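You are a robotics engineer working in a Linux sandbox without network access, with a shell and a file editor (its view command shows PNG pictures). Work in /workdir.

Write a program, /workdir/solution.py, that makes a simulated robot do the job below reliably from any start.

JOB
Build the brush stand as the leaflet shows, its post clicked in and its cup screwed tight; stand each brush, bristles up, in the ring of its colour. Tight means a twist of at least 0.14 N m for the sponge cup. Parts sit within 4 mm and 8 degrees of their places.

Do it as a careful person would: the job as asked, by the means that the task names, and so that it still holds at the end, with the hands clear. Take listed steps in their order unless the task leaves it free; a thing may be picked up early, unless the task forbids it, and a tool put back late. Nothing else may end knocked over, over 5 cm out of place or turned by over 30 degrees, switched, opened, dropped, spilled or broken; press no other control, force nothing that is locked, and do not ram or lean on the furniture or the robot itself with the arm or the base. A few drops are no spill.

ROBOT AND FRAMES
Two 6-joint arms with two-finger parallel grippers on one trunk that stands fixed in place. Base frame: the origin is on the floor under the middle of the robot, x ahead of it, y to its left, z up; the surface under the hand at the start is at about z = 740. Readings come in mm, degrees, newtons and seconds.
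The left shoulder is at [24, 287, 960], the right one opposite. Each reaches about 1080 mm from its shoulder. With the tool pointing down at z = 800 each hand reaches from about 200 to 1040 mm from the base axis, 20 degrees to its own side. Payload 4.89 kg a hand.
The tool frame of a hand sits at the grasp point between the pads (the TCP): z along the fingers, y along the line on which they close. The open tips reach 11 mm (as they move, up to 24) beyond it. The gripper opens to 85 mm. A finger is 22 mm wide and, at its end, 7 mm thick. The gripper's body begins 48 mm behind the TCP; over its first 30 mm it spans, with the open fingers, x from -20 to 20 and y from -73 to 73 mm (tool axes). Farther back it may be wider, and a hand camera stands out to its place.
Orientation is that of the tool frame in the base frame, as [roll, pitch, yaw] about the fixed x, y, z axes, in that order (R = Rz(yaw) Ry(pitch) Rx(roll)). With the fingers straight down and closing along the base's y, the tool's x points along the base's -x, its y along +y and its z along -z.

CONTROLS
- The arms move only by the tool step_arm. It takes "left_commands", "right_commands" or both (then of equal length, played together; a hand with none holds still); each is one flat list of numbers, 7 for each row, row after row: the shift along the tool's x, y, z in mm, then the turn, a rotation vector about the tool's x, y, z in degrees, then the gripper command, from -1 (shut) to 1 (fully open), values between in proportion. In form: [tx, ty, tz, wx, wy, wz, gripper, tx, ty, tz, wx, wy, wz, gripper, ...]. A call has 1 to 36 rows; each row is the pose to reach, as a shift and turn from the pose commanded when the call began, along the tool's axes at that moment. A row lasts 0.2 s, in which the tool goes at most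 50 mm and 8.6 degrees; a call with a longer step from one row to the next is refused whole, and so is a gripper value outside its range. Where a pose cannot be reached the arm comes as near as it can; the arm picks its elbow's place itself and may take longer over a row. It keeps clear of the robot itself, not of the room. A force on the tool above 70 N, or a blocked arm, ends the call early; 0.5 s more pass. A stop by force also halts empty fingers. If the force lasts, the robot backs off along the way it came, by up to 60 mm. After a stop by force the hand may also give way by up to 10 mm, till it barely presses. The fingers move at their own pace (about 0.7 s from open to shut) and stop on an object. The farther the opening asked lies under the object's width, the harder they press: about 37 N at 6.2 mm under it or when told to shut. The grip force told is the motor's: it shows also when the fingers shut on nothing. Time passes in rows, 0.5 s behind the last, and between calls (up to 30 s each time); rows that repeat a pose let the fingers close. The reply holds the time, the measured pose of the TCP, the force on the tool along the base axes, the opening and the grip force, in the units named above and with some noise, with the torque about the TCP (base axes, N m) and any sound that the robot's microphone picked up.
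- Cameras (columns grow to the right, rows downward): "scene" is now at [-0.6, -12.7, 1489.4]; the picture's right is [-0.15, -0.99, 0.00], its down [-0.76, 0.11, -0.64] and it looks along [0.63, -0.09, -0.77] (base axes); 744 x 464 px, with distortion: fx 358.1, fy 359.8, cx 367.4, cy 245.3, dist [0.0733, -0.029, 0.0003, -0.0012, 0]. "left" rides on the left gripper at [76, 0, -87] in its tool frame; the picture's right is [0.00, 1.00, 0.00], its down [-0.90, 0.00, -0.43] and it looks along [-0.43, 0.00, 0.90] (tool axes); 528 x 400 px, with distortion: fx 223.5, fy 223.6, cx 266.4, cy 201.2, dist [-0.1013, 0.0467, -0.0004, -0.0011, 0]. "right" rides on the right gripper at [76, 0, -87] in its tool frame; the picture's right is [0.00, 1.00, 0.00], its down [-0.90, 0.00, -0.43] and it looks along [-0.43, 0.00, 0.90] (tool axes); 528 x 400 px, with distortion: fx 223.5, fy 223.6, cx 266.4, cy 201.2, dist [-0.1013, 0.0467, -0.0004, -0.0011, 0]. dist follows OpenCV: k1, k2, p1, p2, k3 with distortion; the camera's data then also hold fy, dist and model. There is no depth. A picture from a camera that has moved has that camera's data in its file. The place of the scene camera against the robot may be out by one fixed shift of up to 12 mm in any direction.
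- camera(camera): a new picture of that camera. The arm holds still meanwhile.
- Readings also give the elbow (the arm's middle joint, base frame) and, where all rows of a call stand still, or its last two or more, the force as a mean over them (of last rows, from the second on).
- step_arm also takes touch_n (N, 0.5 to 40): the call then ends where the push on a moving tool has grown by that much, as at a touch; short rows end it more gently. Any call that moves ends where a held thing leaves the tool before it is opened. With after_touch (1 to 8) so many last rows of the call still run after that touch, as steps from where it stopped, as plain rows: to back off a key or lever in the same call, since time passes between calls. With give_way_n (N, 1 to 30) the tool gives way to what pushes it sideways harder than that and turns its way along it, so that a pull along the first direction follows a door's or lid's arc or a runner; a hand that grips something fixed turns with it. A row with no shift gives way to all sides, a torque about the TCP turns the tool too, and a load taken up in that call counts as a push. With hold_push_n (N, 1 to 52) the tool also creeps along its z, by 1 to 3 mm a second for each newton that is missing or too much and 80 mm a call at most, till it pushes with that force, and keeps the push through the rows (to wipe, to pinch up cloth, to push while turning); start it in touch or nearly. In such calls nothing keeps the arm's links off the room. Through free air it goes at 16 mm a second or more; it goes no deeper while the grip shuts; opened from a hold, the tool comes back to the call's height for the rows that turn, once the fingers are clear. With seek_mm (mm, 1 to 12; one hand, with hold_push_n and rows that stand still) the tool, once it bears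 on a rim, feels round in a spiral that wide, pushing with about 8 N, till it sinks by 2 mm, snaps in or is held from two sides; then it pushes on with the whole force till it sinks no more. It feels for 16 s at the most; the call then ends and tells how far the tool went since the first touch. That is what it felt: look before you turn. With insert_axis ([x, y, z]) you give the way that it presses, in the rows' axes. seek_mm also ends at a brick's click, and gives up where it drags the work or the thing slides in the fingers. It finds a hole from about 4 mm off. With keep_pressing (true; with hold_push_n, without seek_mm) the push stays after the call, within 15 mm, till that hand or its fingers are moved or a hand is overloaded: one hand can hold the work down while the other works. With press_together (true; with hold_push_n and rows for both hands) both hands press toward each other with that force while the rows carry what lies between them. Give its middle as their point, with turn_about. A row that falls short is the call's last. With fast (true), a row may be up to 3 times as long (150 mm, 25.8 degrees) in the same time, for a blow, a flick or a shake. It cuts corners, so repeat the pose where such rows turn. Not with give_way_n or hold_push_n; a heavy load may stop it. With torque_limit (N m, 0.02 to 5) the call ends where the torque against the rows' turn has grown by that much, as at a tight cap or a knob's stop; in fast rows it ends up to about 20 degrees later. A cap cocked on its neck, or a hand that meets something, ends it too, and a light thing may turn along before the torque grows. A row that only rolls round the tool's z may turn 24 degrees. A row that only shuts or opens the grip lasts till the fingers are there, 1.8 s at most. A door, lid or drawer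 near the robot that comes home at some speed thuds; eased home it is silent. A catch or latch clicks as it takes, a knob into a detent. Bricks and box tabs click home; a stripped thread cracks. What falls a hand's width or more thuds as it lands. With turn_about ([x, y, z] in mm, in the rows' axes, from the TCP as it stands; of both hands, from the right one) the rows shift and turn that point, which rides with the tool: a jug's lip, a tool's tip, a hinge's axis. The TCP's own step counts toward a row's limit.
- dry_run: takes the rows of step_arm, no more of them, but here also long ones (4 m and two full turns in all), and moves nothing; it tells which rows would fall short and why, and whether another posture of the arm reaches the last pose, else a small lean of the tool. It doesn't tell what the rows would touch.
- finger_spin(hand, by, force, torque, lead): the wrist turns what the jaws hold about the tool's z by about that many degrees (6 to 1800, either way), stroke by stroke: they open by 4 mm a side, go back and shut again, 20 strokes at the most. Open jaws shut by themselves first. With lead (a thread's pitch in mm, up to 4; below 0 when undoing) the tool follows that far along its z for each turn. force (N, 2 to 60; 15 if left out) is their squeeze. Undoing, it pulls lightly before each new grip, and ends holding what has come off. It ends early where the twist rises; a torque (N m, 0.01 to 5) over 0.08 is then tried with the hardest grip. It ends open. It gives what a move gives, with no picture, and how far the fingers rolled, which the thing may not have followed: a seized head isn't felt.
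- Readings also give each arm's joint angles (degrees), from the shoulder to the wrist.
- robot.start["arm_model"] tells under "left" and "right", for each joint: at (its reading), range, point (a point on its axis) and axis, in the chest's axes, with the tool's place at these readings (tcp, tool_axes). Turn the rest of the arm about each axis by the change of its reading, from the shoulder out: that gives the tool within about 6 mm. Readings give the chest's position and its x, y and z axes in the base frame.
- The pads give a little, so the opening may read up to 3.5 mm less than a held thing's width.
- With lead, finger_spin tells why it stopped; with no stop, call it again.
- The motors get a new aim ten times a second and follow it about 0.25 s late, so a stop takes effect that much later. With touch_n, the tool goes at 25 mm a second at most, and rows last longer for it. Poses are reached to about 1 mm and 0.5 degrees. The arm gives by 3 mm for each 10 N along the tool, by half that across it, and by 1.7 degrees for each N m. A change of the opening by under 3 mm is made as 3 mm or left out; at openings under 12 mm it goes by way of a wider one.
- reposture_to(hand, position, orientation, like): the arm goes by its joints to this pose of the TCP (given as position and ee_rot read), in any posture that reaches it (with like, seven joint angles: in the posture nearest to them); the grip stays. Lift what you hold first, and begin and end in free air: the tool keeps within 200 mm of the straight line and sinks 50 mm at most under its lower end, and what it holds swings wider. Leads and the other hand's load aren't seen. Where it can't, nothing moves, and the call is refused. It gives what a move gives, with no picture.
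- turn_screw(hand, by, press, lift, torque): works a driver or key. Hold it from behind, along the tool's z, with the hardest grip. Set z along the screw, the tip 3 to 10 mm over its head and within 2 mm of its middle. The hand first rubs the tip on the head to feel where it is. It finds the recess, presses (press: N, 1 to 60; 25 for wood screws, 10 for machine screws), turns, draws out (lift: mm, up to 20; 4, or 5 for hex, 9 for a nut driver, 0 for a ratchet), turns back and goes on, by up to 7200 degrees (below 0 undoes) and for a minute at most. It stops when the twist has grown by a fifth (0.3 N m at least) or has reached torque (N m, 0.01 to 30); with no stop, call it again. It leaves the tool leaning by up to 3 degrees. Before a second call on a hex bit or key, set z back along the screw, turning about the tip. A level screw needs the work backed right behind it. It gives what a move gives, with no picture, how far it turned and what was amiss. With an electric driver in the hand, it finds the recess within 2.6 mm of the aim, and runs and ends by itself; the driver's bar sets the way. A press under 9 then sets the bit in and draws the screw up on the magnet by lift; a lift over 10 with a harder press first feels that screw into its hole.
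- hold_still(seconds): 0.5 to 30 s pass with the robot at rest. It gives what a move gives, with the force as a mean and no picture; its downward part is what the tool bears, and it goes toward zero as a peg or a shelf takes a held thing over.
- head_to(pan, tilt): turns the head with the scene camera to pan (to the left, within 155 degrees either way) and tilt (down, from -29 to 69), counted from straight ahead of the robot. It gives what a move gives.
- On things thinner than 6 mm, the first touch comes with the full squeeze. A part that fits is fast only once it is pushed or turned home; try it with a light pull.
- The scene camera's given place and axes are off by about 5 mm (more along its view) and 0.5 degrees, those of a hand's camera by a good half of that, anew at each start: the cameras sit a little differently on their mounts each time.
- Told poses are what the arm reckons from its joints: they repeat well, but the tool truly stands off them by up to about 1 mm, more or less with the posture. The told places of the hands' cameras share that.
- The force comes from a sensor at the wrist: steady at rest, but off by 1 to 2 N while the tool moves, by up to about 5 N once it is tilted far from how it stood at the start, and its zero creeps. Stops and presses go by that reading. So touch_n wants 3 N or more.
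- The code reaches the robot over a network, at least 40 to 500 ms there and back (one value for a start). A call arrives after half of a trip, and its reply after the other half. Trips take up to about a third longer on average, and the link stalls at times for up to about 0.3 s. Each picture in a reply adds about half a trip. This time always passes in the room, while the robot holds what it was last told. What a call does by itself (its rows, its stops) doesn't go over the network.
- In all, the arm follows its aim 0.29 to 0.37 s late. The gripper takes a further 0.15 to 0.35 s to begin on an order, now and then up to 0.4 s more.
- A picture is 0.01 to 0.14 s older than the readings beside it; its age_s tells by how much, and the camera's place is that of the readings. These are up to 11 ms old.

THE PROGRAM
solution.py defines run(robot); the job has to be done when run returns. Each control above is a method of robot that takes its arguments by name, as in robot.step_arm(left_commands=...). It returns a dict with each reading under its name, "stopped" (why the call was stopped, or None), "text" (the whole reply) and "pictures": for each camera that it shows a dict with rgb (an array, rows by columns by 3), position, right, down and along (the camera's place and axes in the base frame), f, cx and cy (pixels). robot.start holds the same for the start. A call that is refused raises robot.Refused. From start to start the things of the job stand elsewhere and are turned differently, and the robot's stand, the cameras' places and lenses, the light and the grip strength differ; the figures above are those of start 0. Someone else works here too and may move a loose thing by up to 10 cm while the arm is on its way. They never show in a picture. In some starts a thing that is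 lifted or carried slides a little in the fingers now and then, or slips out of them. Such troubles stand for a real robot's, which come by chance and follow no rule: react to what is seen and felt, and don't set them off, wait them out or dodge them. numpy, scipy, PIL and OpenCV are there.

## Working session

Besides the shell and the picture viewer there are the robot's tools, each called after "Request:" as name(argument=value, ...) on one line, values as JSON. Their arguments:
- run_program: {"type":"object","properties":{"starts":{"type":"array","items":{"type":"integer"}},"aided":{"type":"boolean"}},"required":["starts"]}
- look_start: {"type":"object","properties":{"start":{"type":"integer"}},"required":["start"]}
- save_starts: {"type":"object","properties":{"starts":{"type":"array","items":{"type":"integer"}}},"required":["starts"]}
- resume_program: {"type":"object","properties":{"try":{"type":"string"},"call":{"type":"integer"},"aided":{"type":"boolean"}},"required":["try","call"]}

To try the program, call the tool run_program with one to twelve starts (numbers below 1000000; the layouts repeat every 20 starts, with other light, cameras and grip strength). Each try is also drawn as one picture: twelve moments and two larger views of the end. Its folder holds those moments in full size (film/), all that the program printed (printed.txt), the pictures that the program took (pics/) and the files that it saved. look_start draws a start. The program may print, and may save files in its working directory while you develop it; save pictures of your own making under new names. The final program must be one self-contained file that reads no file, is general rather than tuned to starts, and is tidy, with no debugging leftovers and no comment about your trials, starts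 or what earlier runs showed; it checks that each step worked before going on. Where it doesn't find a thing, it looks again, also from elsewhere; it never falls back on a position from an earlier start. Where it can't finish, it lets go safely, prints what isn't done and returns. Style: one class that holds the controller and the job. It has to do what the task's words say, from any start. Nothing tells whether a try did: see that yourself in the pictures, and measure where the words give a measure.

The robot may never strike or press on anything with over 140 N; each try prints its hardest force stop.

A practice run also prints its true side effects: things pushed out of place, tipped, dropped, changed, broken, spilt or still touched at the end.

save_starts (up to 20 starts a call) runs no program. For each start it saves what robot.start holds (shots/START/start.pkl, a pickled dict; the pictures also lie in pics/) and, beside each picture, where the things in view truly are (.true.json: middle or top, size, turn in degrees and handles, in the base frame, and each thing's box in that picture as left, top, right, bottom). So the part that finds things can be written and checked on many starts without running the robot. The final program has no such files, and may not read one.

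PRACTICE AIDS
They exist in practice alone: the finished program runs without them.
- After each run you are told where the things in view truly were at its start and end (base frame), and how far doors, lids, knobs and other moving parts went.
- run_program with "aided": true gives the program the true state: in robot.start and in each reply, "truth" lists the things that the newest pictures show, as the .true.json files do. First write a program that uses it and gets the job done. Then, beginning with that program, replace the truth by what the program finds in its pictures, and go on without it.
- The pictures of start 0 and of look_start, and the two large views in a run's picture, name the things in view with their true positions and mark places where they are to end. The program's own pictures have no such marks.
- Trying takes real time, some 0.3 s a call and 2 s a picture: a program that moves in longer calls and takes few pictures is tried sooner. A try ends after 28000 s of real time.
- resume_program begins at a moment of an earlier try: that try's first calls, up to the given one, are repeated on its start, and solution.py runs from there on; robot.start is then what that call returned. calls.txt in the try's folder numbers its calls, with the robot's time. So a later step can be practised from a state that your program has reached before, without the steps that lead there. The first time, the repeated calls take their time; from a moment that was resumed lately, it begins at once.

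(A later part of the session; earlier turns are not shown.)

```bash
cd /workdir && cat src/b_see.py
```

```text
# ------------------------------------------------------------------ seeing

def project(view, points):
    local = (np.asarray(points, float) - view.frame[:3, 3]) @ view.frame[:3, :3]
    depth = np.maximum(local[..., 2], 5.0)
    x, y = local[..., 0] / depth, local[..., 1] / depth
    k1, k2, p1, p2 = view.dist[:4]
    square = np.minimum(x * x + y * y, 2.5)
    scale = 1 + square * (k1 + k2 * square + 2 * (p1 * y + p2 * x) / np.maximum(square, 1e-9))
    bent = np.stack([x * scale + p2 * square, y * scale + p1 * square], -1)
    return (bent * view.focal + view.centre).astype(np.float32)


def sample(image, pixels):
    """Values at a 2-D array of pixel places; zero outside the picture."""
    return cv2.remap(image, pixels.astype(np.float32), None, cv2.INTER_LINEAR)


def ground(middle, reach, step, height):
    """A level grid of points round a place."""
    x, y = np.meshgrid(np.arange(-reach[0], reach[0], step) + middle[0],
                       np.arange(-reach[1], reach[1], step) + middle[1], indexing="ij")
    return np.stack([x, y, np.full_like(x, height)], -1)


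def without(view, bodies):
    """The view with what lies behind some convex bodies marked as unseen."""
    hidden = np.zeros(view.seen.shape, np.uint8)
    for points in bodies:
        if carry(inverse(view.frame), points)[:, 2].min() > 5:
            hull = cv2.convexHull(np.clip(project(view, points), -3000, 3000))
            cv2.fillConvexPoly(hidden, hull.round().astype(np.int32), 1)
    seen = view.seen * (1 - cv2.dilate(hidden, np.ones((3, 3), np.uint8)))
    return SimpleNamespace(**{**vars(view), "seen": seen, "sums": {}})


def camera_of(picture, mount_error=np.zeros(6)):
    left, _, right = np.linalg.svd(np.array([picture[k] for k in ("right", "down", "along")]).T)
    return SimpleNamespace(
        frame=nudged(pose(picture["position"], left @ right), mount_error),
        focal=np.array([picture["f"], picture.get("fy", picture["f"])]),
        centre=np.array([picture["cx"], picture["cy"]]), dist=picture.get("dist", np.zeros(5)))


def table_colours(camera, rgb):
    """What a picture shows at points all over the table's top."""
    colours = sample(rgb, project(camera, ground((560, 0), (260, 650), 8.0, TABLE))).reshape(-1, 3)
    return colours[colours.min(1) > 0]


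def gain_of(picture):
    """Factors that even out a camera's brightness and cast, so that the table is light grey."""
    colours = table_colours(camera_of(picture), picture["rgb"])
    colours = colours[colours.max(1) < 250]
    return GREY / np.median(colours[colours.min(1) >= np.percentile(colours.min(1), 75)], 0)


def make_view(picture, gain, mount_error=np.zeros(6), hands=()):
    """A picture with its camera; `hands` are (pose, opening) pairs that hide the scene."""
    view = camera_of(picture, mount_error)
    evened = np.minimum(picture["rgb"] * gain, 255, dtype=np.float32)
    view.rgb = cv2.GaussianBlur(evened, (0, 0), 0.6)
    view.seen, view.maps = np.ones(view.rgb.shape[:2], np.float32), {}
    table = table_colours(view, view.rgb)
    pale = table[(table.min(1) > 0.84 * table.max(1)) & (table.min(1) > 70)]
    view.white = np.full(3, GREY, np.float32)
    if len(pale) > 30:
        view.white = np.median(pale[pale.sum(1) >= np.percentile(pale.sum(1), 55)], 0)
    level = np.log((view.rgb + 4) / (view.white + 4))
    warm, yellow = level[..., 0] - level[..., 1], level[..., 1] - level[..., 2]
    view.hue, view.chroma = np.degrees(np.arctan2(yellow, warm)), np.hypot(warm, yellow)
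    view.light = level.mean(2)
    return without(view, [carry(tool, [(x, y, z) for y, z in outline for x in (-half, half)])
                          for tool, opening in hands for outline, half in gripper_parts(opening)])


def colour_map(view, colour):
    """How much each pixel has of a colour, from 0 to 1."""
    def above(value, limit, blur):
        return np.clip(0.5 + (value - limit) / blur, 0, 1)

    if colour not in view.maps:
        if colour == "hollow":
            around = cv2.morphologyEx(view.light, cv2.MORPH_CLOSE, np.ones((35, 35), np.uint8))
            share = above(around - view.light, 0.2, 0.2)
        elif colour.startswith("thin "):
            around = cv2.medianBlur(view.rgb.astype(np.uint8), 31)
            unlike = np.linalg.norm(np.log((view.rgb + 12) / (around + 12.0)), axis=2)
            share = colour_map(view, colour[5:]) * above(unlike, 0.2, 0.3)
        elif colour == "laden wood":
            share = np.max([colour_map(view, one) for one in ("wood", "black", "gold")], 0)
        else:
            hue, spread, dull, vivid, dark, bright = COLOURS[colour]
            share = (above(view.chroma, dull, 0.5 * abs(dull) if dull < 0.25 else 0.12)
                     * above(vivid, view.chroma, 0.12)
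                     * above(view.light, dark, 0.3) * above(bright, view.light, 0.3))
            if spread < 180:
                share = share * above(spread, abs(wrap(view.hue - hue)), 10)
        view.maps[colour] = share.astype(np.float32)
    return view.maps[colour]


def covered(view, colour, points):
    """The amount of a colour and the visible area within the outline of some points."""
    if colour not in view.sums:
        both = np.dstack([colour_map(view, colour) * view.seen, view.seen])
        view.sums[colour] = np.cumsum(both, 1) - both / 2
    hull = cv2.convexHull(project(view, points))[:, 0]
    hull = np.roll(hull, -hull[:, 1].argmin(), 0)
    last = hull[:, 1].argmax()
    down, up = hull[:last + 1], np.vstack([hull[:1], hull[:last - 1:-1]])
    step = (hull[last, 1] - hull[0, 1]) / 24
    rows = hull[0, 1] + step * (np.arange(24) + 0.5)
    ends = np.empty((2, 24, 2), np.float32)
    ends[0, :, 0] = np.interp(rows, down[:, 1], down[:, 0])
    ends[1, :, 0] = np.interp(rows, up[:, 1], up[:, 0])
    ends[..., 0] = np.clip(ends[..., 0], 0, view.seen.shape[1] - 1)
    ends[..., 1] = rows
    sums = sample(view.sums[colour], ends)
    return abs((sums[0] - sums[1]).sum(0)) * step


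def likeness(views, name, frame):
    """How well a thing at a pose explains the pictures: near 1 if well, near 0 if not."""
    total = weights = 0.0
    for one in SHAPES[name].pieces:
        points, halo = carry(frame, one.points), carry(frame, one.halo)
        inside, band = np.zeros(2), np.zeros(2)
        for view in views:
            if (points[0] - view.frame[:3, 3]) @ view.frame[:3, 2] > 20:
                within = covered(view, one.colour, points)
                inside += within
                band += covered(view, one.colour, halo) - within
        weight = one.weight * inside[1] / (inside[1] + 15)
        total += weight * (inside[0] / (inside[1] + 15) - max(band[0], 0) / (abs(band[1]) + 5))
        weights += weight
    return total / max(weights, 0.5)


def find_edges(view, pixels, normals, reach, colour=None):
    """The strongest step along each normal, and whether it is a clear one."""
    offsets = np.arange(-reach - 1, reach + 1.01, 0.25)
    lines = pixels[:, None] + offsets[:, None] * normals[:, None]
    shades = sample(view.rgb, lines)
    steps = np.linalg.norm(shades[:, 8:] - shades[:, :-8], axis=2)
    merit, offsets = steps / (steps.max(1, keepdims=True) + 10), offsets[4:-4]
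    if colour:
        share = sample(colour_map(view, colour), lines)
        merit = merit + 1.5 * (share[:, :-8] - share[:, 8:])
    best = (merit - 0.3 * (offsets / reach) ** 2).argmax(1)
    near = steps * (abs(offsets - offsets[best][:, None]) < 1.3)
    peak = np.clip(near - 0.7 * near.max(1, keepdims=True), 0, None) + 1e-9
    found = (peak * offsets).sum(1) / peak.sum(1)
    clear = (near.max(1) > 14) & (sample(view.seen, lines[:, ::2]).min(1) > 0.5)
    return pixels + found[:, None] * normals, clear


def outline(view, body, frame):
    """Points along the outline of a convex body (own frame), and its normals in the picture."""
    pixels = project(view, carry(frame, body))
    order = cv2.convexHull(pixels, returnPoints=False)[:, 0]
    order = np.append(order, order[0])
    sides = np.diff(pixels[order], axis=0)
    walked = np.append(0, np.cumsum(np.linalg.norm(sides, axis=1) + 1e-6))
    stops = np.linspace(0, walked[-1], int(np.clip(walked[-1] / 4, 8, 70)), endpoint=False)
    side = np.searchsorted(walked, stops, "right") - 1
    points = np.column_stack([np.interp(stops, walked, c) for c in body[order].T])
    return points, sides[side, ::-1] * (1, -1) / np.diff(walked)[side, None]


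def outline_edges(view, name, frame, reach):
    """Points of a thing's outline with the edges seen next to them."""
    matches = []
    for one in SHAPES[name].pieces:
        points, normals = outline(view, one.points, frame)
        pixels = project(view, carry(frame, points))
        edges, clear = find_edges(view, pixels, normals, reach, one.colour)
        matches.append((points[clear], normals[clear], edges[clear]))
    return [np.vstack(column) for column in zip(*matches)]


def edge_share(view, name, frame, within=1.7):
    """How much of a thing's visible outline is seen as an edge; this holds in shadow too."""
    bodies, found, visible = SHAPES[name].outlines, 0.0, 5.0
    for body in bodies:
        points, normals = outline(view, body, frame)
        pixels = project(view, carry(frame, points))
        edges, clear = find_edges(view, pixels, normals, 5)
        seen = sample(view.seen, pixels[None])[0]
        for other in bodies:
            if other is not body:
                hull = cv2.convexHull(project(view, carry(frame, other)))
                seen *= [cv2.pointPolygonTest(hull, at, True) < -0.5 for at in pixels.tolist()]
        off = np.linalg.norm(edges - pixels, axis=1)
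        found += np.sum(seen * clear * np.where(off < within, 1, -0.4))
        visible += seen.sum()
    return found / visible


def evidence(views, name, frame):
    """How well colours and edges together bear out a thing at a pose."""
    edges = np.mean([edge_share(view, name, frame, 1.1) for view in views])
    return likeness(views, name, frame) + edges


def refine(views, name, place, spread, reaches=(4, 2.5, 2)):
    """Fits place(values) to the edges seen; `spread` says how far each value may stray.

    Blur makes outlines look wider or narrower, so their growth is fitted along."""
    spread = np.append(spread, 0.5)
    values = np.zeros(len(spread))
    for reach in reaches:
        matches = [outline_edges(view, name, place(values[:-1]), reach) for view in views]

        def misfit(trial):
            frame = place(trial[:-1])
            off = np.concatenate([((project(view, carry(frame, points)) - edges) * normals).sum(1)
                                  for view, (points, normals, edges) in zip(views, matches)])
            off, scale = off + trial[-1], 0.25 * reach
            robust = np.sign(off) * np.sqrt(np.log1p((off / scale) ** 2)) * scale
            return np.append(robust, trial / spread)

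        steps = 0.03 * np.eye(len(values))
        values = least_squares(misfit, values, max_nfev=12, jac=lambda at: np.column_stack(
            [(misfit(at + step) - misfit(at - step)) / 0.06 for step in steps])).x
    return place(values[:-1])


def climb(views, name, place, steps):
    """Searches round place(0) for the pose with the best likeness."""
    start = np.vstack([np.zeros(len(steps)), np.diag(steps)])
    best = minimize(lambda values: -likeness(views, name, place(values)), start[0],
                    method="Nelder-Mead",
                    options={"initial_simplex": start, "xatol": 0.3, "fatol": 0.004, "maxfev": 130})
    return -best.fun, place(best.x)


def level_moves(name, frame):
    """place(x, y, yaw, z, roll, pitch): a thing moved in the base frame, about its middle."""
    middle = carry(frame, middle_of(name))

    def place(values):
        x, y, yaw, z, roll, pitch = np.append(values, np.zeros(6 - len(values)))
        return nudged(pose(middle), np.array([x, y, z, roll, pitch, yaw])) @ shifted(frame, -middle)
    return place


def grip_moves(name, tool, held):
    """place(along, pitch, across, spin): a held thing moved between the pads."""
    grip = tool @ held @ pose(SHAPES[name].grip * Z)
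    hinge = held[1, :3]

    def place(values):
        along, pitch, across, spin = np.append(values, np.zeros(4 - len(values)))
        slid = pose(across * np.cross(hinge, Z) + along * Z, turn(hinge, pitch) @ turn(Z, spin))
        return grip @ slid @ pose(-SHAPES[name].grip * Z)
    return place


def near_side(view, frame, radius, heights):
    """A narrow band of points up the side of a long thing that faces the camera (own frame)."""
    towards = (inverse(frame) @ view.frame)[:3, 3] * (1, 1, 0)
    towards /= np.linalg.norm(towards)
    line = radius * towards + np.linspace(-2, 2, 9)[:, None] * np.cross(Z, towards)
    return line + np.asarray(heights, float)[:, None, None] * Z


def half_depth(view, name, frame):
    """How far a held long thing stands out from its axis towards the camera."""
    flat_on = name == "post" and abs(view.frame[:3, 0] @ frame[:3, 1]) > 0.7
    return (POST_THICKNESS if flat_on else SHAPES[name].width) / 2


def shades(view, frame, radius, heights):
    """The colours along such a band, as logarithms."""
    points = carry(frame, near_side(view, frame, radius, heights))
    return np.log(sample(view.rgb, project(view, points)).mean(1) + 12)


def rise_of_marks(view, name, frame, before):
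    """How far a held ferrule, or the post's stud, has shifted since `before`, a view and pose."""
    shifts = np.arange(-45, 45.1, 0.25)
    radius = half_depth(view, name, frame)
    marks = [np.linalg.norm(np.gradient(shades(*seen, radius, 97 + shifts), axis=0), axis=1)
             for seen in ((view, frame), before)]
    now, then = (np.sqrt(one) - np.sqrt(one).mean() for one in marks)
    match = np.correlate(now, then, "same")
    return shifts[np.where((shifts > -42) & (shifts < 10), match, -np.inf).argmax()]


def swing_of_tip(view, name, place):
    """How far a long thing at place(0) has swung about the pads, from where its end is seen."""
    frame, heights = place(0), np.arange(-20, 20.1, 0.25)
    radius = (0.8 if name == "post" else 0.6) * half_depth(view, name, frame)
    colours = gaussian_filter(shades(view, frame, radius, heights), (3, 0))
    colours -= 0.6 * colours.mean(1, keepdims=True)
    steps = np.linalg.norm(colours[12:] - colours[:-12], axis=1)
    last = np.flatnonzero(steps >= min(0.07 + 2 * np.percentile(steps, 25), steps.max()))[-1]
    end = heights[6:-6][np.where(np.arange(len(steps)) > last - 12, steps, 0).argmax()]
    tip, seen = near_side(view, frame, radius, [0, end])[:, 4]
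    rows = project(view, [carry(frame, tip), carry(place(1), tip), carry(frame, seen)])[:, 1]
    return np.clip((rows[2] - rows[0]) / (rows[1] - rows[0]), -12, 12)


def fit_held(view, name, place, before):
    """Two poses of a held thing: one slid only along its axis, and one that has swung too."""
    if name in LONG:
        along = rise_of_marks(view, name, place([0]), before)
        swung = place([along, swing_of_tip(view, name, lambda by: place([along, by]))])
    else:
        along = max(np.arange(-20, 8.1, 0.5), key=lambda by: evidence([view], name, place([by])))
        swung = refine([view], name, lambda values: place(values + (along, 0, 0, 0)),
                       (3, 4, 1.5, 0.3), (7, 4, 2.5, 2))
    return place([along]), swung


def resting(name, spot, floor, yaw=0.0, tilt=0.0, spin=0.0):
    """The pose of a thing whose middle is over a spot and that touches the floor."""
    axes = turn(Z, yaw) @ turn(Y, tilt) @ turn(Z, spin)
    lowest = (SHAPES[name].points @ axes[2]).min() if tilt else POST_SLOT * (name == "post")
    return pose(np.append(spot[:2] - (axes @ middle_of(name))[:2], floor - lowest), axes)


def levelled(name, frame):
    """The same pose of a round thing with its y axis level, or of the post lying on a face."""
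    spin = spin_of(frame) if name == "post" else 0
    return pointing(frame[:3, 3], frame[:3, 2]) @ pose(axes=turn(Z, spin))


def yaws_of(name, tilt):
    return range(0, (360 if tilt else SHAPES[name].alike) - 5, 12)


def fit_resting(views, name, spot, floor, tilt=0.0):
    """The likeness and pose of a thing that rests near a spot, standing or lying."""
    yaws = yaws_of(name, tilt)
    turns = len(yaws) > 1
    for _ in range(1 + turns):
        frame = max((resting(name, spot, floor, yaw, tilt) for yaw in yaws),
                    key=lambda trial: likeness(views, name, trial))
        score, frame = climb(views, name, level_moves(name, frame), (5, 5, 6)[:2 + turns])
        spot = carry(frame, middle_of(name))
    return score, frame


def fit_closely(views, name, spot, floor):
    """The evidence and pose of a loose thing near a spot, out of all the ways it may rest."""
    shape, fits = SHAPES[name], []
    for angles in product(range(0, 360, 45), shape.tilts, (0, 90) if name == "post" else (0,)):
        frame = resting(name, spot, floor, *angles)
        fits.append(climb(views, name, level_moves(name, frame), (4, 4, 15)))
    frames = [refine(views, name, level_moves(name, frame), (5, 5, 8))
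              for _, frame in sorted(fits, key=lambda fit: -fit[0])[:4]]
    frame = fit_resting(views, name, spot, floor)[1]
    frames.append(refine(views, name, level_moves(name, frame), (5, 5, 3)))
    score, frame = max(((evidence(views, name, frame) - 0.08 * lies(frame), frame)
                        for frame in frames), key=lambda fit: fit[0])
    if lies(frame):
        frame = levelled(name, refine(views, name, level_moves(name, frame), (5, 5, 8, 1, 5, 5)))
    return score, frame


def share_at(views, colour, grid):
    """The share of a colour at some points, over all the views that show them."""
    pixels = [project(view, grid) for view in views]
    seen = sum(sample(view.seen, at) for view, at in zip(views, pixels))
    share = sum(sample(colour_map(view, colour) * view.seen, at) for view, at in zip(views, pixels))
    return (share / (seen + 0.3)).astype(np.float32)


def patches(views, name, tilt, height, middle, reach):
    """Spots where the pictures, seen from above, agree on a thing's colour and outline."""
    main = SHAPES[name].pieces[0]
    width = np.ptp(main.points, axis=0)[:2].min()
    step, merit = max(2.0, width / 35), 0.0
    grid = ground(middle, reach, step, height)
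    share = share_at(views, main.colour, grid)
    for yaw in yaws_of(name, tilt):
        corners = carry(resting(name, np.zeros(2), 0, yaw, tilt), main.points)[:, 1::-1] / step
        half = int(abs(corners).max()) + 7
        inside = np.zeros((2 * half + 1,) * 2, np.float32)
        cv2.fillConvexPoly(inside, cv2.convexHull((corners + half).round().astype(np.int32)), 1)
        band = cv2.dilate(inside, cv2.getStructuringElement(cv2.MORPH_ELLIPSE, (11, 11))) - inside
        merit = np.maximum(merit, cv2.filter2D(share, -1, inside / inside.sum() - band / band.sum(),
                                               borderType=cv2.BORDER_CONSTANT))
    window = np.ones((2 * int(max(width, 30) / step / 2) + 1,) * 2, np.uint8)
    peaks = np.argwhere((merit == cv2.dilate(merit, window)) & (merit > max(0.12, merit.max() / 3)))
    return [grid[i, j] for i, j in sorted(peaks, key=lambda at: -merit[at[0], at[1]])[:4]]


def rods(views, name, middle, reach):
    """Poses, at any slant, in which the pictures agree on thin strips of a thing's colours."""
    step, pieces = 4.0, SHAPES[name].pieces
    grid = np.stack([ground(middle, reach, step, TABLE + z) for z in np.arange(0, 200, step)], 2)
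    size = np.array(grid.shape[:3])
    shares = [share_at(views, "thin " + one.colour, grid.reshape(size[0], -1, 3)).reshape(size)
              for one in pieces]
    seeds = []
    for share in shares[:2]:
        share = gaussian_filter(share, 0.8)
        peaks = np.argwhere(share == maximum_filter(share, 3))
        seeds += list(peaks[np.argsort(-share[tuple(peaks.T)])[:60]])
    rise = np.linspace(-0.999, 0.999, 900)
    angle = 2.4 * np.arange(len(rise))
    axes = np.column_stack([np.sqrt(1 - rise ** 2) * np.cos(angle),
                            np.sqrt(1 - rise ** 2) * np.sin(angle), rise])
    tips = np.array(seeds)[:, None, None] - np.arange(8, 130, 12)[:, None, None] * axes / step
    merit = 0.0
    for one, share, count in zip(pieces, shares, (8, 4, 3)):
        for height in np.linspace(one.points[0, 2], one.points[-1, 2], count + 2)[1:-1]:
            at = np.clip(np.rint(tips + height * axes / step).astype(int), 0, size - 1)
            merit = merit + share[at[..., 0], at[..., 1], at[..., 2]]
    tips = grid[0, 0, 0] + step * tips
    ends = tips + SHAPES[name].length * axes
    merit[np.minimum(tips[..., 2], ends[..., 2]) < TABLE - 6] = 0
    frames = []
    for _ in range(6):
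        best = np.unravel_index(merit.argmax(), merit.shape)
        frames += [pointing(tips[best], axes[best[2]]) @ pose(axes=turn(Z, spin))
                   for spin in ((0, 90) if name == "post" else (0,))]
        merit[sum(np.linalg.norm(at - at[best], axis=3) for at in (tips, ends)) < 40] = 0
    return frames


def free_moves(name, frame):
    """place(x, y, z, roll, pitch, spin): a thing moved in its own axes, about its middle."""
    return lambda values: nudged(frame, np.append(values, 0)[:6], middle_of(name))


def fit_freely(views, name, frame, *steps):
    """The evidence and pose of a thing that is near a pose, at any slant."""
    for size in steps:
        frame = climb(views, name, free_moves(name, frame), size)[1]
    frame = refine(views, name, free_moves(name, frame), [4] * len(size))
    return evidence(views, name, frame), frame if name == "disc" else levelled(name, frame)


def fit_disc(views, spot):
    """The evidence and pose of the disc near a spot, flat or propped up on some side."""
    starts = [pose((*spot[:2], TABLE + 16))]
    starts += [pose((*spot[:2], TABLE + 50), turn(axis, 25)) for axis in (X, Y, -X, -Y)]
    fits = [climb(views, "bare disc", free_moves("bare disc", start), (10, 10, 15, 12, 12))
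            for start in starts]
    frame = max(fits, key=lambda fit: fit[0])[1]
    frame = max((frame @ pose(axes=turn(Z, yaw)) for yaw in range(0, 360, 10)),
                key=lambda trial: likeness(views, "disc", trial))
    return fit_freely(views, "disc", frame, (6, 6, 12, 8, 8, 6), (3, 3, 5, 4, 4, 3))


def fit_egg(views, seat):
    """The pose of the egg in the cup, upright or leaning to some side."""
    starts = [nudged(seat, np.append(5 * Z, 40 * axis), 13 * Z) for axis in (X, Y, -X, -Y)]
    fits = [fit_freely(views, "egg", start, (2, 2, 2, 10, 10)) for start in [seat] + starts]
    return max(fits, key=lambda fit: fit[0])[1]


def mount_error(view):
    """How a hand camera sits on its mount, from the open gripper's outline in its picture.

    Also gives the share of that outline which was found in place."""
    grey = view.rgb.mean(2)
    along = np.linspace(0, 1, 8)[:, None, None]
    points = (GRIPPER_EDGES[:, 0] * (1 - along) + GRIPPER_EDGES[:, 1] * along).reshape(-1, 3)
    runs = np.tile(GRIPPER_EDGES[:, 1] - GRIPPER_EDGES[:, 0], (len(along), 1))
    points, runs = np.vstack([points, points * (1, -1, 1)]), np.vstack([runs, runs * (-1, 1, -1)])

    def pixels(error, shift=0.0):
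        view.frame = nudged(CAMERA_MOUNT, error)
        return project(view, points + shift)

    error = np.zeros(6)
    normals = (pixels(error, 0.05 * runs) - pixels(error))[:, ::-1] * (1, -1)
    normals /= np.linalg.norm(normals, axis=1, keepdims=True)
    shifts = np.mgrid[-7:7.1:0.7, -7:7.1:0.7, -12:12.1:1].reshape(3, -1).T
    trials = pixels(error, -(shifts @ CAMERA_MOUNT[:3, :3].T)[:, None])
    contrast = sample(grey, trials + 2 * normals) - sample(grey, trials - 2 * normals)
    error[:3] = shifts[np.clip(contrast, -20, 60).sum(1).argmax()]
    view.maps["dark"] = np.clip(1 - grey / view.white.mean(), 0, 1)
    for reach in (3, 2, 2):
        edges, clear = find_edges(view, pixels(error), normals, reach, "dark")

        def misfit(trial):
            off = ((pixels(trial) - edges) * normals).sum(1) * clear
            return np.append(off / 0.3, trial / (4, 4, 8, 0.35, 0.35, 0.35))

        error = least_squares(misfit, error, loss="cauchy", jac=lambda at: np.column_stack(
            [(misfit(at + step) - misfit(at - step)) / 0.04 for step in 0.02 * np.eye(6)])).x
    return error, np.mean(clear & (abs(misfit(error)[:-6]) < 1.5))
```

```bash
cd /workdir && sed -n 845,1000p runs/040_start272/log.txt | cut -c1-210 | grep -v "view" | head -130
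```

```text
 720.7    . step r [614.7   0.7 908.2] [-74.7  44.9  -0.1] F [-0.7 -0.9  1. ] g 11.2 31.4 {'touch_n': 3}  
 725.4    . step r [614.4   0.5 889.6] [-74.7  44.9  -0.1] F [-1.  -0.5  0.2] g 11.2 31.9 {'touch_n': 3}  
 727.8    . step r [614.1   0.9 862.5] [-74.7  44.9  -0.1] F [-1.5 -0.8  1. ] g 11.2 31.8 {'touch_n': 4}  
 733.2    . step r [634.6   2.3 859.3] [-58.7  38.5 -24.1] F [-2.4 -1.8 -0.3] g 11.2 31.9 {'touch_n': 4}  
 733.2    > release right
 735.1     . step r [634.6   2.3 859.4] [-58.7  38.5 -24.1] F [-2.5 -2.1  0. ] g 35.2 0.0   
 737.0     . step r [637.4  47.9 906.1] [-58.7  38.5 -24.1] F [-2.  -1.6  0. ] g 35.2 0.0   
 737.0    < release  cpu 0.0
 737.0    DROP WEDGE yellow
 737.0   ! insert RuntimeError('wedged')
 737.0  ! install RuntimeError('wedged')
 737.0  > recover right yellow False
 738.4   . step r [638.8  71.5 930.2] [-58.7  38.5 -23.8] F [-1.2 -1.3  0.4] g 35.2 0.2   
 739.6   . step r [637.3  69.9 941.4] [-58.8  38.6 -23.5] F [-1.6 -1.5  0.5] g 35.2 0.0   
 739.6  ! recover RuntimeError('the right hand was held up')
 739.6  > recover right yellow False
 740.6   . step r [637.2  70.7 943.2] [-58.8  38.5 -23.3] F [-1.5 -1.9  0.4] g 35.2 0.1   
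 741.8   . step r [635.4  69.4 952.4] [-58.8  38.5 -23.2] F [-1.6 -1.9 -0.1] g 35.2 0.0   
 741.8  ! recover RuntimeError('the right hand was held up')
 741.8  > recover right yellow True
 742.8   . step r [635.2  70.7 953.4] [-58.9  38.5 -22.9] F [-0.9 -1.4 -0.7] g 35.2 0.1   
 744.0   . step r [634.6  69.8 961.8] [-58.9  38.4 -22.6] F [-1.9 -1.4  0.3] g 35.2 0.0   
 744.0  ! recover RuntimeError('the right hand was held up')
 744.0  > recover right yellow False
 744.9   . step r [633.3  70.7 963.5] [-58.9  38.4 -22.5] F [-1.6 -1.5  0.2] g 35.2 0.1   
 746.3   . step r [632.3  68.9 977.5] [-58.7  38.  -22.2] F [-1.4 -0.9 -0.2] g 35.2 0.0   
 746.3  ! recover RuntimeError('the right hand was held up')
 746.3  > let_go right
 747.3   . step r [631.3  70.  978.9] [-58.7  38.  -22.1] F [-1.4 -1.5  0.1] g 35.2 0.1   
 748.5   . step r [630.5  68.7 988.6] [-59.   38.2 -21.5] F [-1.2 -1.2 -0.1] g 35.2 0.0   
 748.5  < let_go  cpu 0.1
 748.5  RESULT right yellow FAIL 64 s
 749.8  . step r [630.3  67.5 996.1] [-59.2  37.8 -21.2] F [-1.7 -1.2  0. ] g 35.2 0.0   
 749.8  > recover left yellow False
 751.7   . step l [ 469.1  538.5 1078.5] [-85.2  24.9  -0. ] F [ 1.1  0.7 -3. ] g 63.2 0.1   
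 753.2   . step l [ 472.1  511.  1078.4] [-85.2  24.9  -0. ] F [ 0.8  0.7 -2.5] g 63.2 0.1   
 754.7   . step l [ 472.5  511.4 1020.1] [-85.2  24.9  -0. ] F [ 0.8  0.3 -2.3] g 63.2 0.1   
 756.2   . step l [ 472.5  511.3 1020.1] [-85.2  24.9  -0. ] F [ 0.7  0.8 -2.1] g 85.2 0.1   
 756.2   > find_stand right
 756.2    > locate disc ['foot', 'post', 'black sleeve', 'gold sleeve', 'cup', 'egg', 'purple', 'green']
 756.2    ! locate RuntimeError('the disc was not found')
 756.2   ! find_stand RuntimeError('the disc was not found')
 756.2  ! recover RuntimeError('the disc was not found')
 756.2  > recover left yellow False
 758.6   . step l [ 469.6  538.2 1078.8] [-85.2  24.9  -0. ] F [ 0.8  0.1 -2.9] g 85.2 0.0   
 760.1   . step l [ 472.4  510.3 1078.5] [-85.2  24.9  -0. ] F [ 0.9  0.7 -2.6] g 85.2 0.1   
 761.6   . step l [ 471.6  511.5 1020.5] [-85.2  24.9  -0. ] F [ 0.5  0.3 -2.7] g 85.2 0.0   
 762.7   . step l [ 471.6  511.5 1020.6] [-85.2  24.9  -0. ] F [ 0.6  0.5 -2.4] g 85.2 0.1   
 762.7   > find_stand right
 762.7    > locate disc ['foot', 'post', 'black sleeve', 'gold sleeve', 'cup', 'egg', 'purple', 'green']
 762.7    ! locate RuntimeError('the disc was not found')
 762.7   ! find_stand RuntimeError('the disc was not found')
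 762.7  ! recover RuntimeError('the disc was not found')
 762.7  > recover left yellow True
 765.3   . step l [ 468.5  539.2 1078.8] [-85.2  24.9  -0. ] F [ 0.8  0.4 -2.5] g 85.2 0.0   
 766.8   . step l [ 472.2  510.8 1078.7] [-84.7  24.9   0. ] F [ 0.4  0.6 -2.4] g 85.2 0.1   
 768.3   . step l [ 472.7  510.2 1020.5] [-84.7  25.    0. ] F [ 1.1  0.4 -2.5] g 85.2 0.2   
 769.4   . step l [ 472.7  510.2 1020.6] [-84.7  25.    0. ] F [ 0.7  0.2 -1.8] g 85.2 0.0   
 769.4   > find_stand right
 769.4    > locate disc ['foot', 'post', 'black sleeve', 'gold sleeve', 'cup', 'egg', 'purple', 'green']
 769.4    ! locate RuntimeError('the disc was not found')
 769.4   ! find_stand RuntimeError('the disc was not found')
 769.4  ! recover RuntimeError('the disc was not found')
 769.4  > recover left yellow False
 771.8   . step l [ 469.7  538.2 1079.1] [-84.7  25.    0. ] F [ 0.6  0.4 -2.4] g 85.2 0.0   
 773.3   . step l [ 471.   512.2 1079.1] [-85.2  25.   -0.1] F [ 0.9  0.6 -2.3] g 85.2 0.0   
 774.8   . step l [ 472.5  510.8 1020.2] [-84.9  25.3   0.3] F [ 1.   0.5 -2.2] g 85.2 0.0   
 776.0   . step l [ 472.4  510.8 1020.2] [-84.9  25.3   0.2] F [ 0.8  0.4 -2.4] g 85.2 0.0   
 776.0   > find_stand right
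 776.0    > locate disc ['foot', 'post', 'black sleeve', 'gold sleeve', 'cup', 'egg', 'purple', 'green']
 776.0    ! locate RuntimeError('the disc was not found')
 776.0   ! find_stand RuntimeError('the disc was not found')
 776.0  ! recover RuntimeError('the disc was not found')
 776.0  > let_go left
 778.4   . step l [ 469.1  537.6 1079.2] [-84.9  25.3   0.2] F [ 0.5  0.2 -2.8] g 85.2 0.0   
 779.8   . step l [ 471.9  511.8 1078.8] [-85.2  24.7  -0.3] F [ 0.9  0.8 -2.2] g 85.2 0.1   
 781.4   . step l [ 472.3  512.  1019.7] [-85.2  24.8  -0.3] F [ 0.8  0.3 -1.8] g 85.2 0.0   
 782.5   . step l [ 472.3  512.  1019.8] [-85.2  24.7  -0.3] F [ 0.8  0.2 -2. ] g 85.2 0.0   
 782.5  < let_go  cpu 0.0
 782.5  RESULT left yellow FAIL 34 s
 782.5  > install right red
 782.5   > fetch right red
 782.5    > take right red
 782.5     > choose_grasp right red
 782.5        [(np.float64(0.11), array([-75.,  45.,   0.]), 38.5), (np.float64(0.08), array([-44.8,  45. ,  -0. ]), 38.5)]
 782.5     < choose_grasp  cpu 1.7
 786.8     . step r [ 528.1 -173.7  997.1] [-74.8  45.1  -0. ] F [-1.2 -1.2  0.2] g 38.4 0.0   
 788.6     . step r [ 529.1 -174.1  887.1] [-74.8  45.1  -0. ] F [-1.  -1.8  0. ] g 38.4 0.1   
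 791.2     . step r [ 536.3 -196.7  863.5] [-75.2  45.1  -0.1] F [-1.2 -1.3  0.1] g 38.4 0.1 {'touch_n': 5}  
 793.6     . step r [ 542.1 -217.2  841.9] [-75.3  45.1  -0.1] F [-1.  -1.1  0.4] g 38.4 0.1 {'touch_n': 5}  
 795.5     . step r [ 542.1 -217.2  841.9] [-75.2  45.1  -0.1] F [-0.9 -0.8  0.1] g 15.6 31.8   
 795.5    < take  cpu 1.8
 799.4    . step r [ 542.  -217.4  912.1] [-75.2  45.1  -0.1] F [-0.4 -1.5 -0.6] g 15.6 32.2 {'touch_n': 6}  
 799.4   < fetch  cpu 1.8
 799.4   > insert right red
 801.6    . step r [ 541.7 -217.4 1071. ] [-75.2  45.1  -0.1] F [-0.7 -1.3 -1.1] g 15.6 31.3   
 803.9    . step r [ 574.6   18.5 1070.7] [-45.3  44.8  -0.1] F [ 0.1 -0.5 -0.6] g 15.6 31.9   
 805.6    . step r [575.   18.3 951.2] [-45.3  44.8  -0.1] F [-0.2  0.1 -0.7] g 15.6 31.5   
 805.6    > check_grip right False
 805.6      held [60.3 -0.  75.4] [-40.6   0.  -40.4] red [582.6  10.6 936.7] yaw 30.0 tilt 0.3 | err [-0.4  0.6 -0.3] yaw 27.0 tilt 0
 805.6    < check_grip  cpu 0.0
 805.6    > check_stand right
 805.6     > measure disc ['foot', 'post', 'black sleeve', 'gold sleeve', 'cup', 'egg', 'purple', 'green']
 805.6     < measure True cpu 0.1 
            disc [576.1 -48.8 808. ] yaw 0.7 tilt 0.0 | err [0.1 0.2 0. ] yaw 0.0 tilt 0 
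            foot [576.1 -48.8 751. ] yaw 0.7 tilt 0.0 | err [0.1 1.2 0. ] yaw 0.0 tilt 0 
            post [572.1 -48.9 806.5] yaw 0.7 tilt 0.0 | err [ 0.1  1.1 -0.5] yaw 0.0 tilt 0 
            black sleeve [572.1 -48.9 780. ] yaw 0.7 tilt 0.0 | err [0.1 0.1 0. ] yaw -21.0 tilt 0 
            gold sleeve [572.1 -48.9 838. ] yaw 0.7 tilt 0.0 | err [-0.9  1.1 -0. ] yaw 0.0 tilt 0 
            cup [572.1 -48.9 872. ] yaw 0.7 tilt 0.0 | err [ 0.1  1.1 -0. ] yaw -40.0 tilt 0 
            egg [572.1 -48.9 904. ] yaw 0.7 tilt 0.0 | err [ 0.1  0.1 -1. ] yaw -1.0 tilt 0 
            purple [632.1 -48.2 825.5] yaw 0.7 tilt 0.0 | err [-0.9  0.8 -0.5] yaw 41.0 tilt 0 
            green [618.5 -86.9 815.5] yaw 0.7 tilt 0.0 | err [ 0.5  1.1 -0.5] yaw -13.0 tilt 0
 805.6    < check_stand  cpu 0.1 
            foot [576.1 -48.8 751. ] yaw 0.7 tilt 0.0 | err [0.1 1.2 0. ] yaw 0.0 tilt 0 
            disc [576.1 -48.8 808. ] yaw 0.7 tilt 0.0 | err [0.1 0.2 0. ] yaw 0.0 tilt 0
 807.6    . step r [574.   17.4 920. ] [-45.1  45.2   0.4] F [-0.2 -0.6 -0.6] g 15.6 32.0   
 811.2    . step r [574.2  17.3 908.1] [-45.1  45.2   0.4] F [-0.3 -0.9  0. ] g 15.6 31.8 {'touch_n': 3}  
 812.6    . step r [574.1  17.4 906.1] [-45.1  45.2   0.4] F [ 0.1 -0.6  0.4] g 15.6 32.2   
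 813.9    . step r [573.1  18.2 904.4] [-45.1  45.2   0.4] F [-0.2 -0.4 -0.4] g 15.6 31.5   
 817.9    . step r [573.3  18.4 890.9] [-45.1  45.2   0.4] F [ 0.  -0.1  0. ] g 15.6 31.7 {'touch_n': 3}  
 821.0    . step r [573.4  17.6 842.1] [-45.1  45.2   0.4] F [ 0.2 -0.4  0.3] g 15.6 31.6 {'touch_n': 4} stopped in row 13 (right hand): TOUCH 
 821.0   < insert  cpu 0.3
 821.0   > release right
 822.6    . step r [573.4  17.5 842.1] [-45.1  45.2   0.4] F [ 0.  -0.5 -0.2] g 38.4 0.2   
 824.5    . step r [540.6  49.9 887.5] [-45.1  45.2   0.4] F [-0.1 -0.1 -0.3] g 38.4 0.1   
 824.5   < release  cpu 0.0
 824.5   > measure disc ['foot', 'post', 'black sleeve', 'gold sleeve', 'cup', 'egg', 'purple', 'green', 'red']
 824.5   < measure True cpu 0.1 
            disc [575.9 -48.7 808. ] yaw 0.6 tilt 0.0 | err [-0.1  0.3  0. ] yaw 0.0 tilt 0 
```

```bash
cd /workdir && grep -n -E "yellow" runs/040_start272/log.txt | grep -v -E "^[0-9]+: +(yellow|[a-z ]+ \[)" | grep -v "measure disc\|locate disc" | tail -32 | cut -c1-260
```

```text
2079:1707.8    < take  cpu 1.7 yellow [630.2  -6.2 824. ] yaw 13.1 tilt 34.6 | err [-1.8 -0.2 -2. ] yaw 220.0 tilt 32
2080:1707.8    > set_aside right yellow
2081:1707.8     > choose_grasp right yellow
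2084:1707.8     > choose_grasp right yellow
2087:1707.8     > choose_grasp right yellow
2090:1707.8     > choose_grasp right yellow
2093:1707.8     > choose_grasp right yellow
2096:1707.8     > choose_grasp right yellow
2099:1707.8     > choose_grasp right yellow
2102:1707.8     > choose_grasp right yellow
2105:1707.8     > choose_grasp right yellow
2108:1707.8     > choose_grasp right yellow
2111:1707.8     > choose_grasp right yellow
2114:1707.8     > choose_grasp right yellow
2117:1707.8     > take right yellow
2118:1707.8     < take  cpu 0.0 yellow [630.2  -6.2 824. ] yaw 13.1 tilt 34.6 | err [-1.8 -0.2 -2. ] yaw 220.0 tilt 32
2119:1707.8    < set_aside False cpu 12.6 yellow [630.2  -6.2 824. ] yaw 13.1 tilt 34.6 | err [-1.8 -0.2 -2. ] yaw 220.0 tilt 32
2120:1707.8    > make_room right yellow
2121:1707.8    < make_room False cpu 0.0 yellow [630.2  -6.2 824. ] yaw 13.1 tilt 34.6 | err [-1.8 -0.2 -2. ] yaw 220.0 tilt 32
2122:1707.8   ! fetch RuntimeError('there is no free way to take the yellow')
2123:1707.8  ! install RuntimeError('there is no free way to take the yellow')
2124:1707.8  > recover right yellow True
2173:1775.9   > unseen right ['yellow']
2180:1787.5     score [('yellow', -0.12)]
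2182:1787.5  < recover  cpu 1.8 yellow [615.7  -9.  818. ] yaw 1.5 tilt 0.0 | err [-16.3  -3.   -8. ] yaw 220.0 tilt 32
2183:1787.5  > install right yellow
2203:1787.5   > unseen right ['yellow']
2204:1787.5     score [('yellow', 0.08)]
2206:1787.5  < install  cpu 0.2 yellow [616.2  -9.3 818. ] yaw 1.8 tilt 0.0 | err [-15.8  -3.3  -8. ] yaw 220.0 tilt 32
2207:1787.5  RESULT right yellow ok 278 s
2212:1794.3  > unseen right ['egg', 'purple', 'green', 'red', 'teal', 'pink', 'white', 'orange', 'blue', 'yellow']
2226:1815.3    score [('egg', 0.71), ('purple', 0.1), ('green', 0.13), ('red', -0.03), ('teal', 0.06), ('pink', 0.0), ('white', 0.17), ('orange', 0.23), ('blue', 0.2), ('yellow', -0.12)]
```

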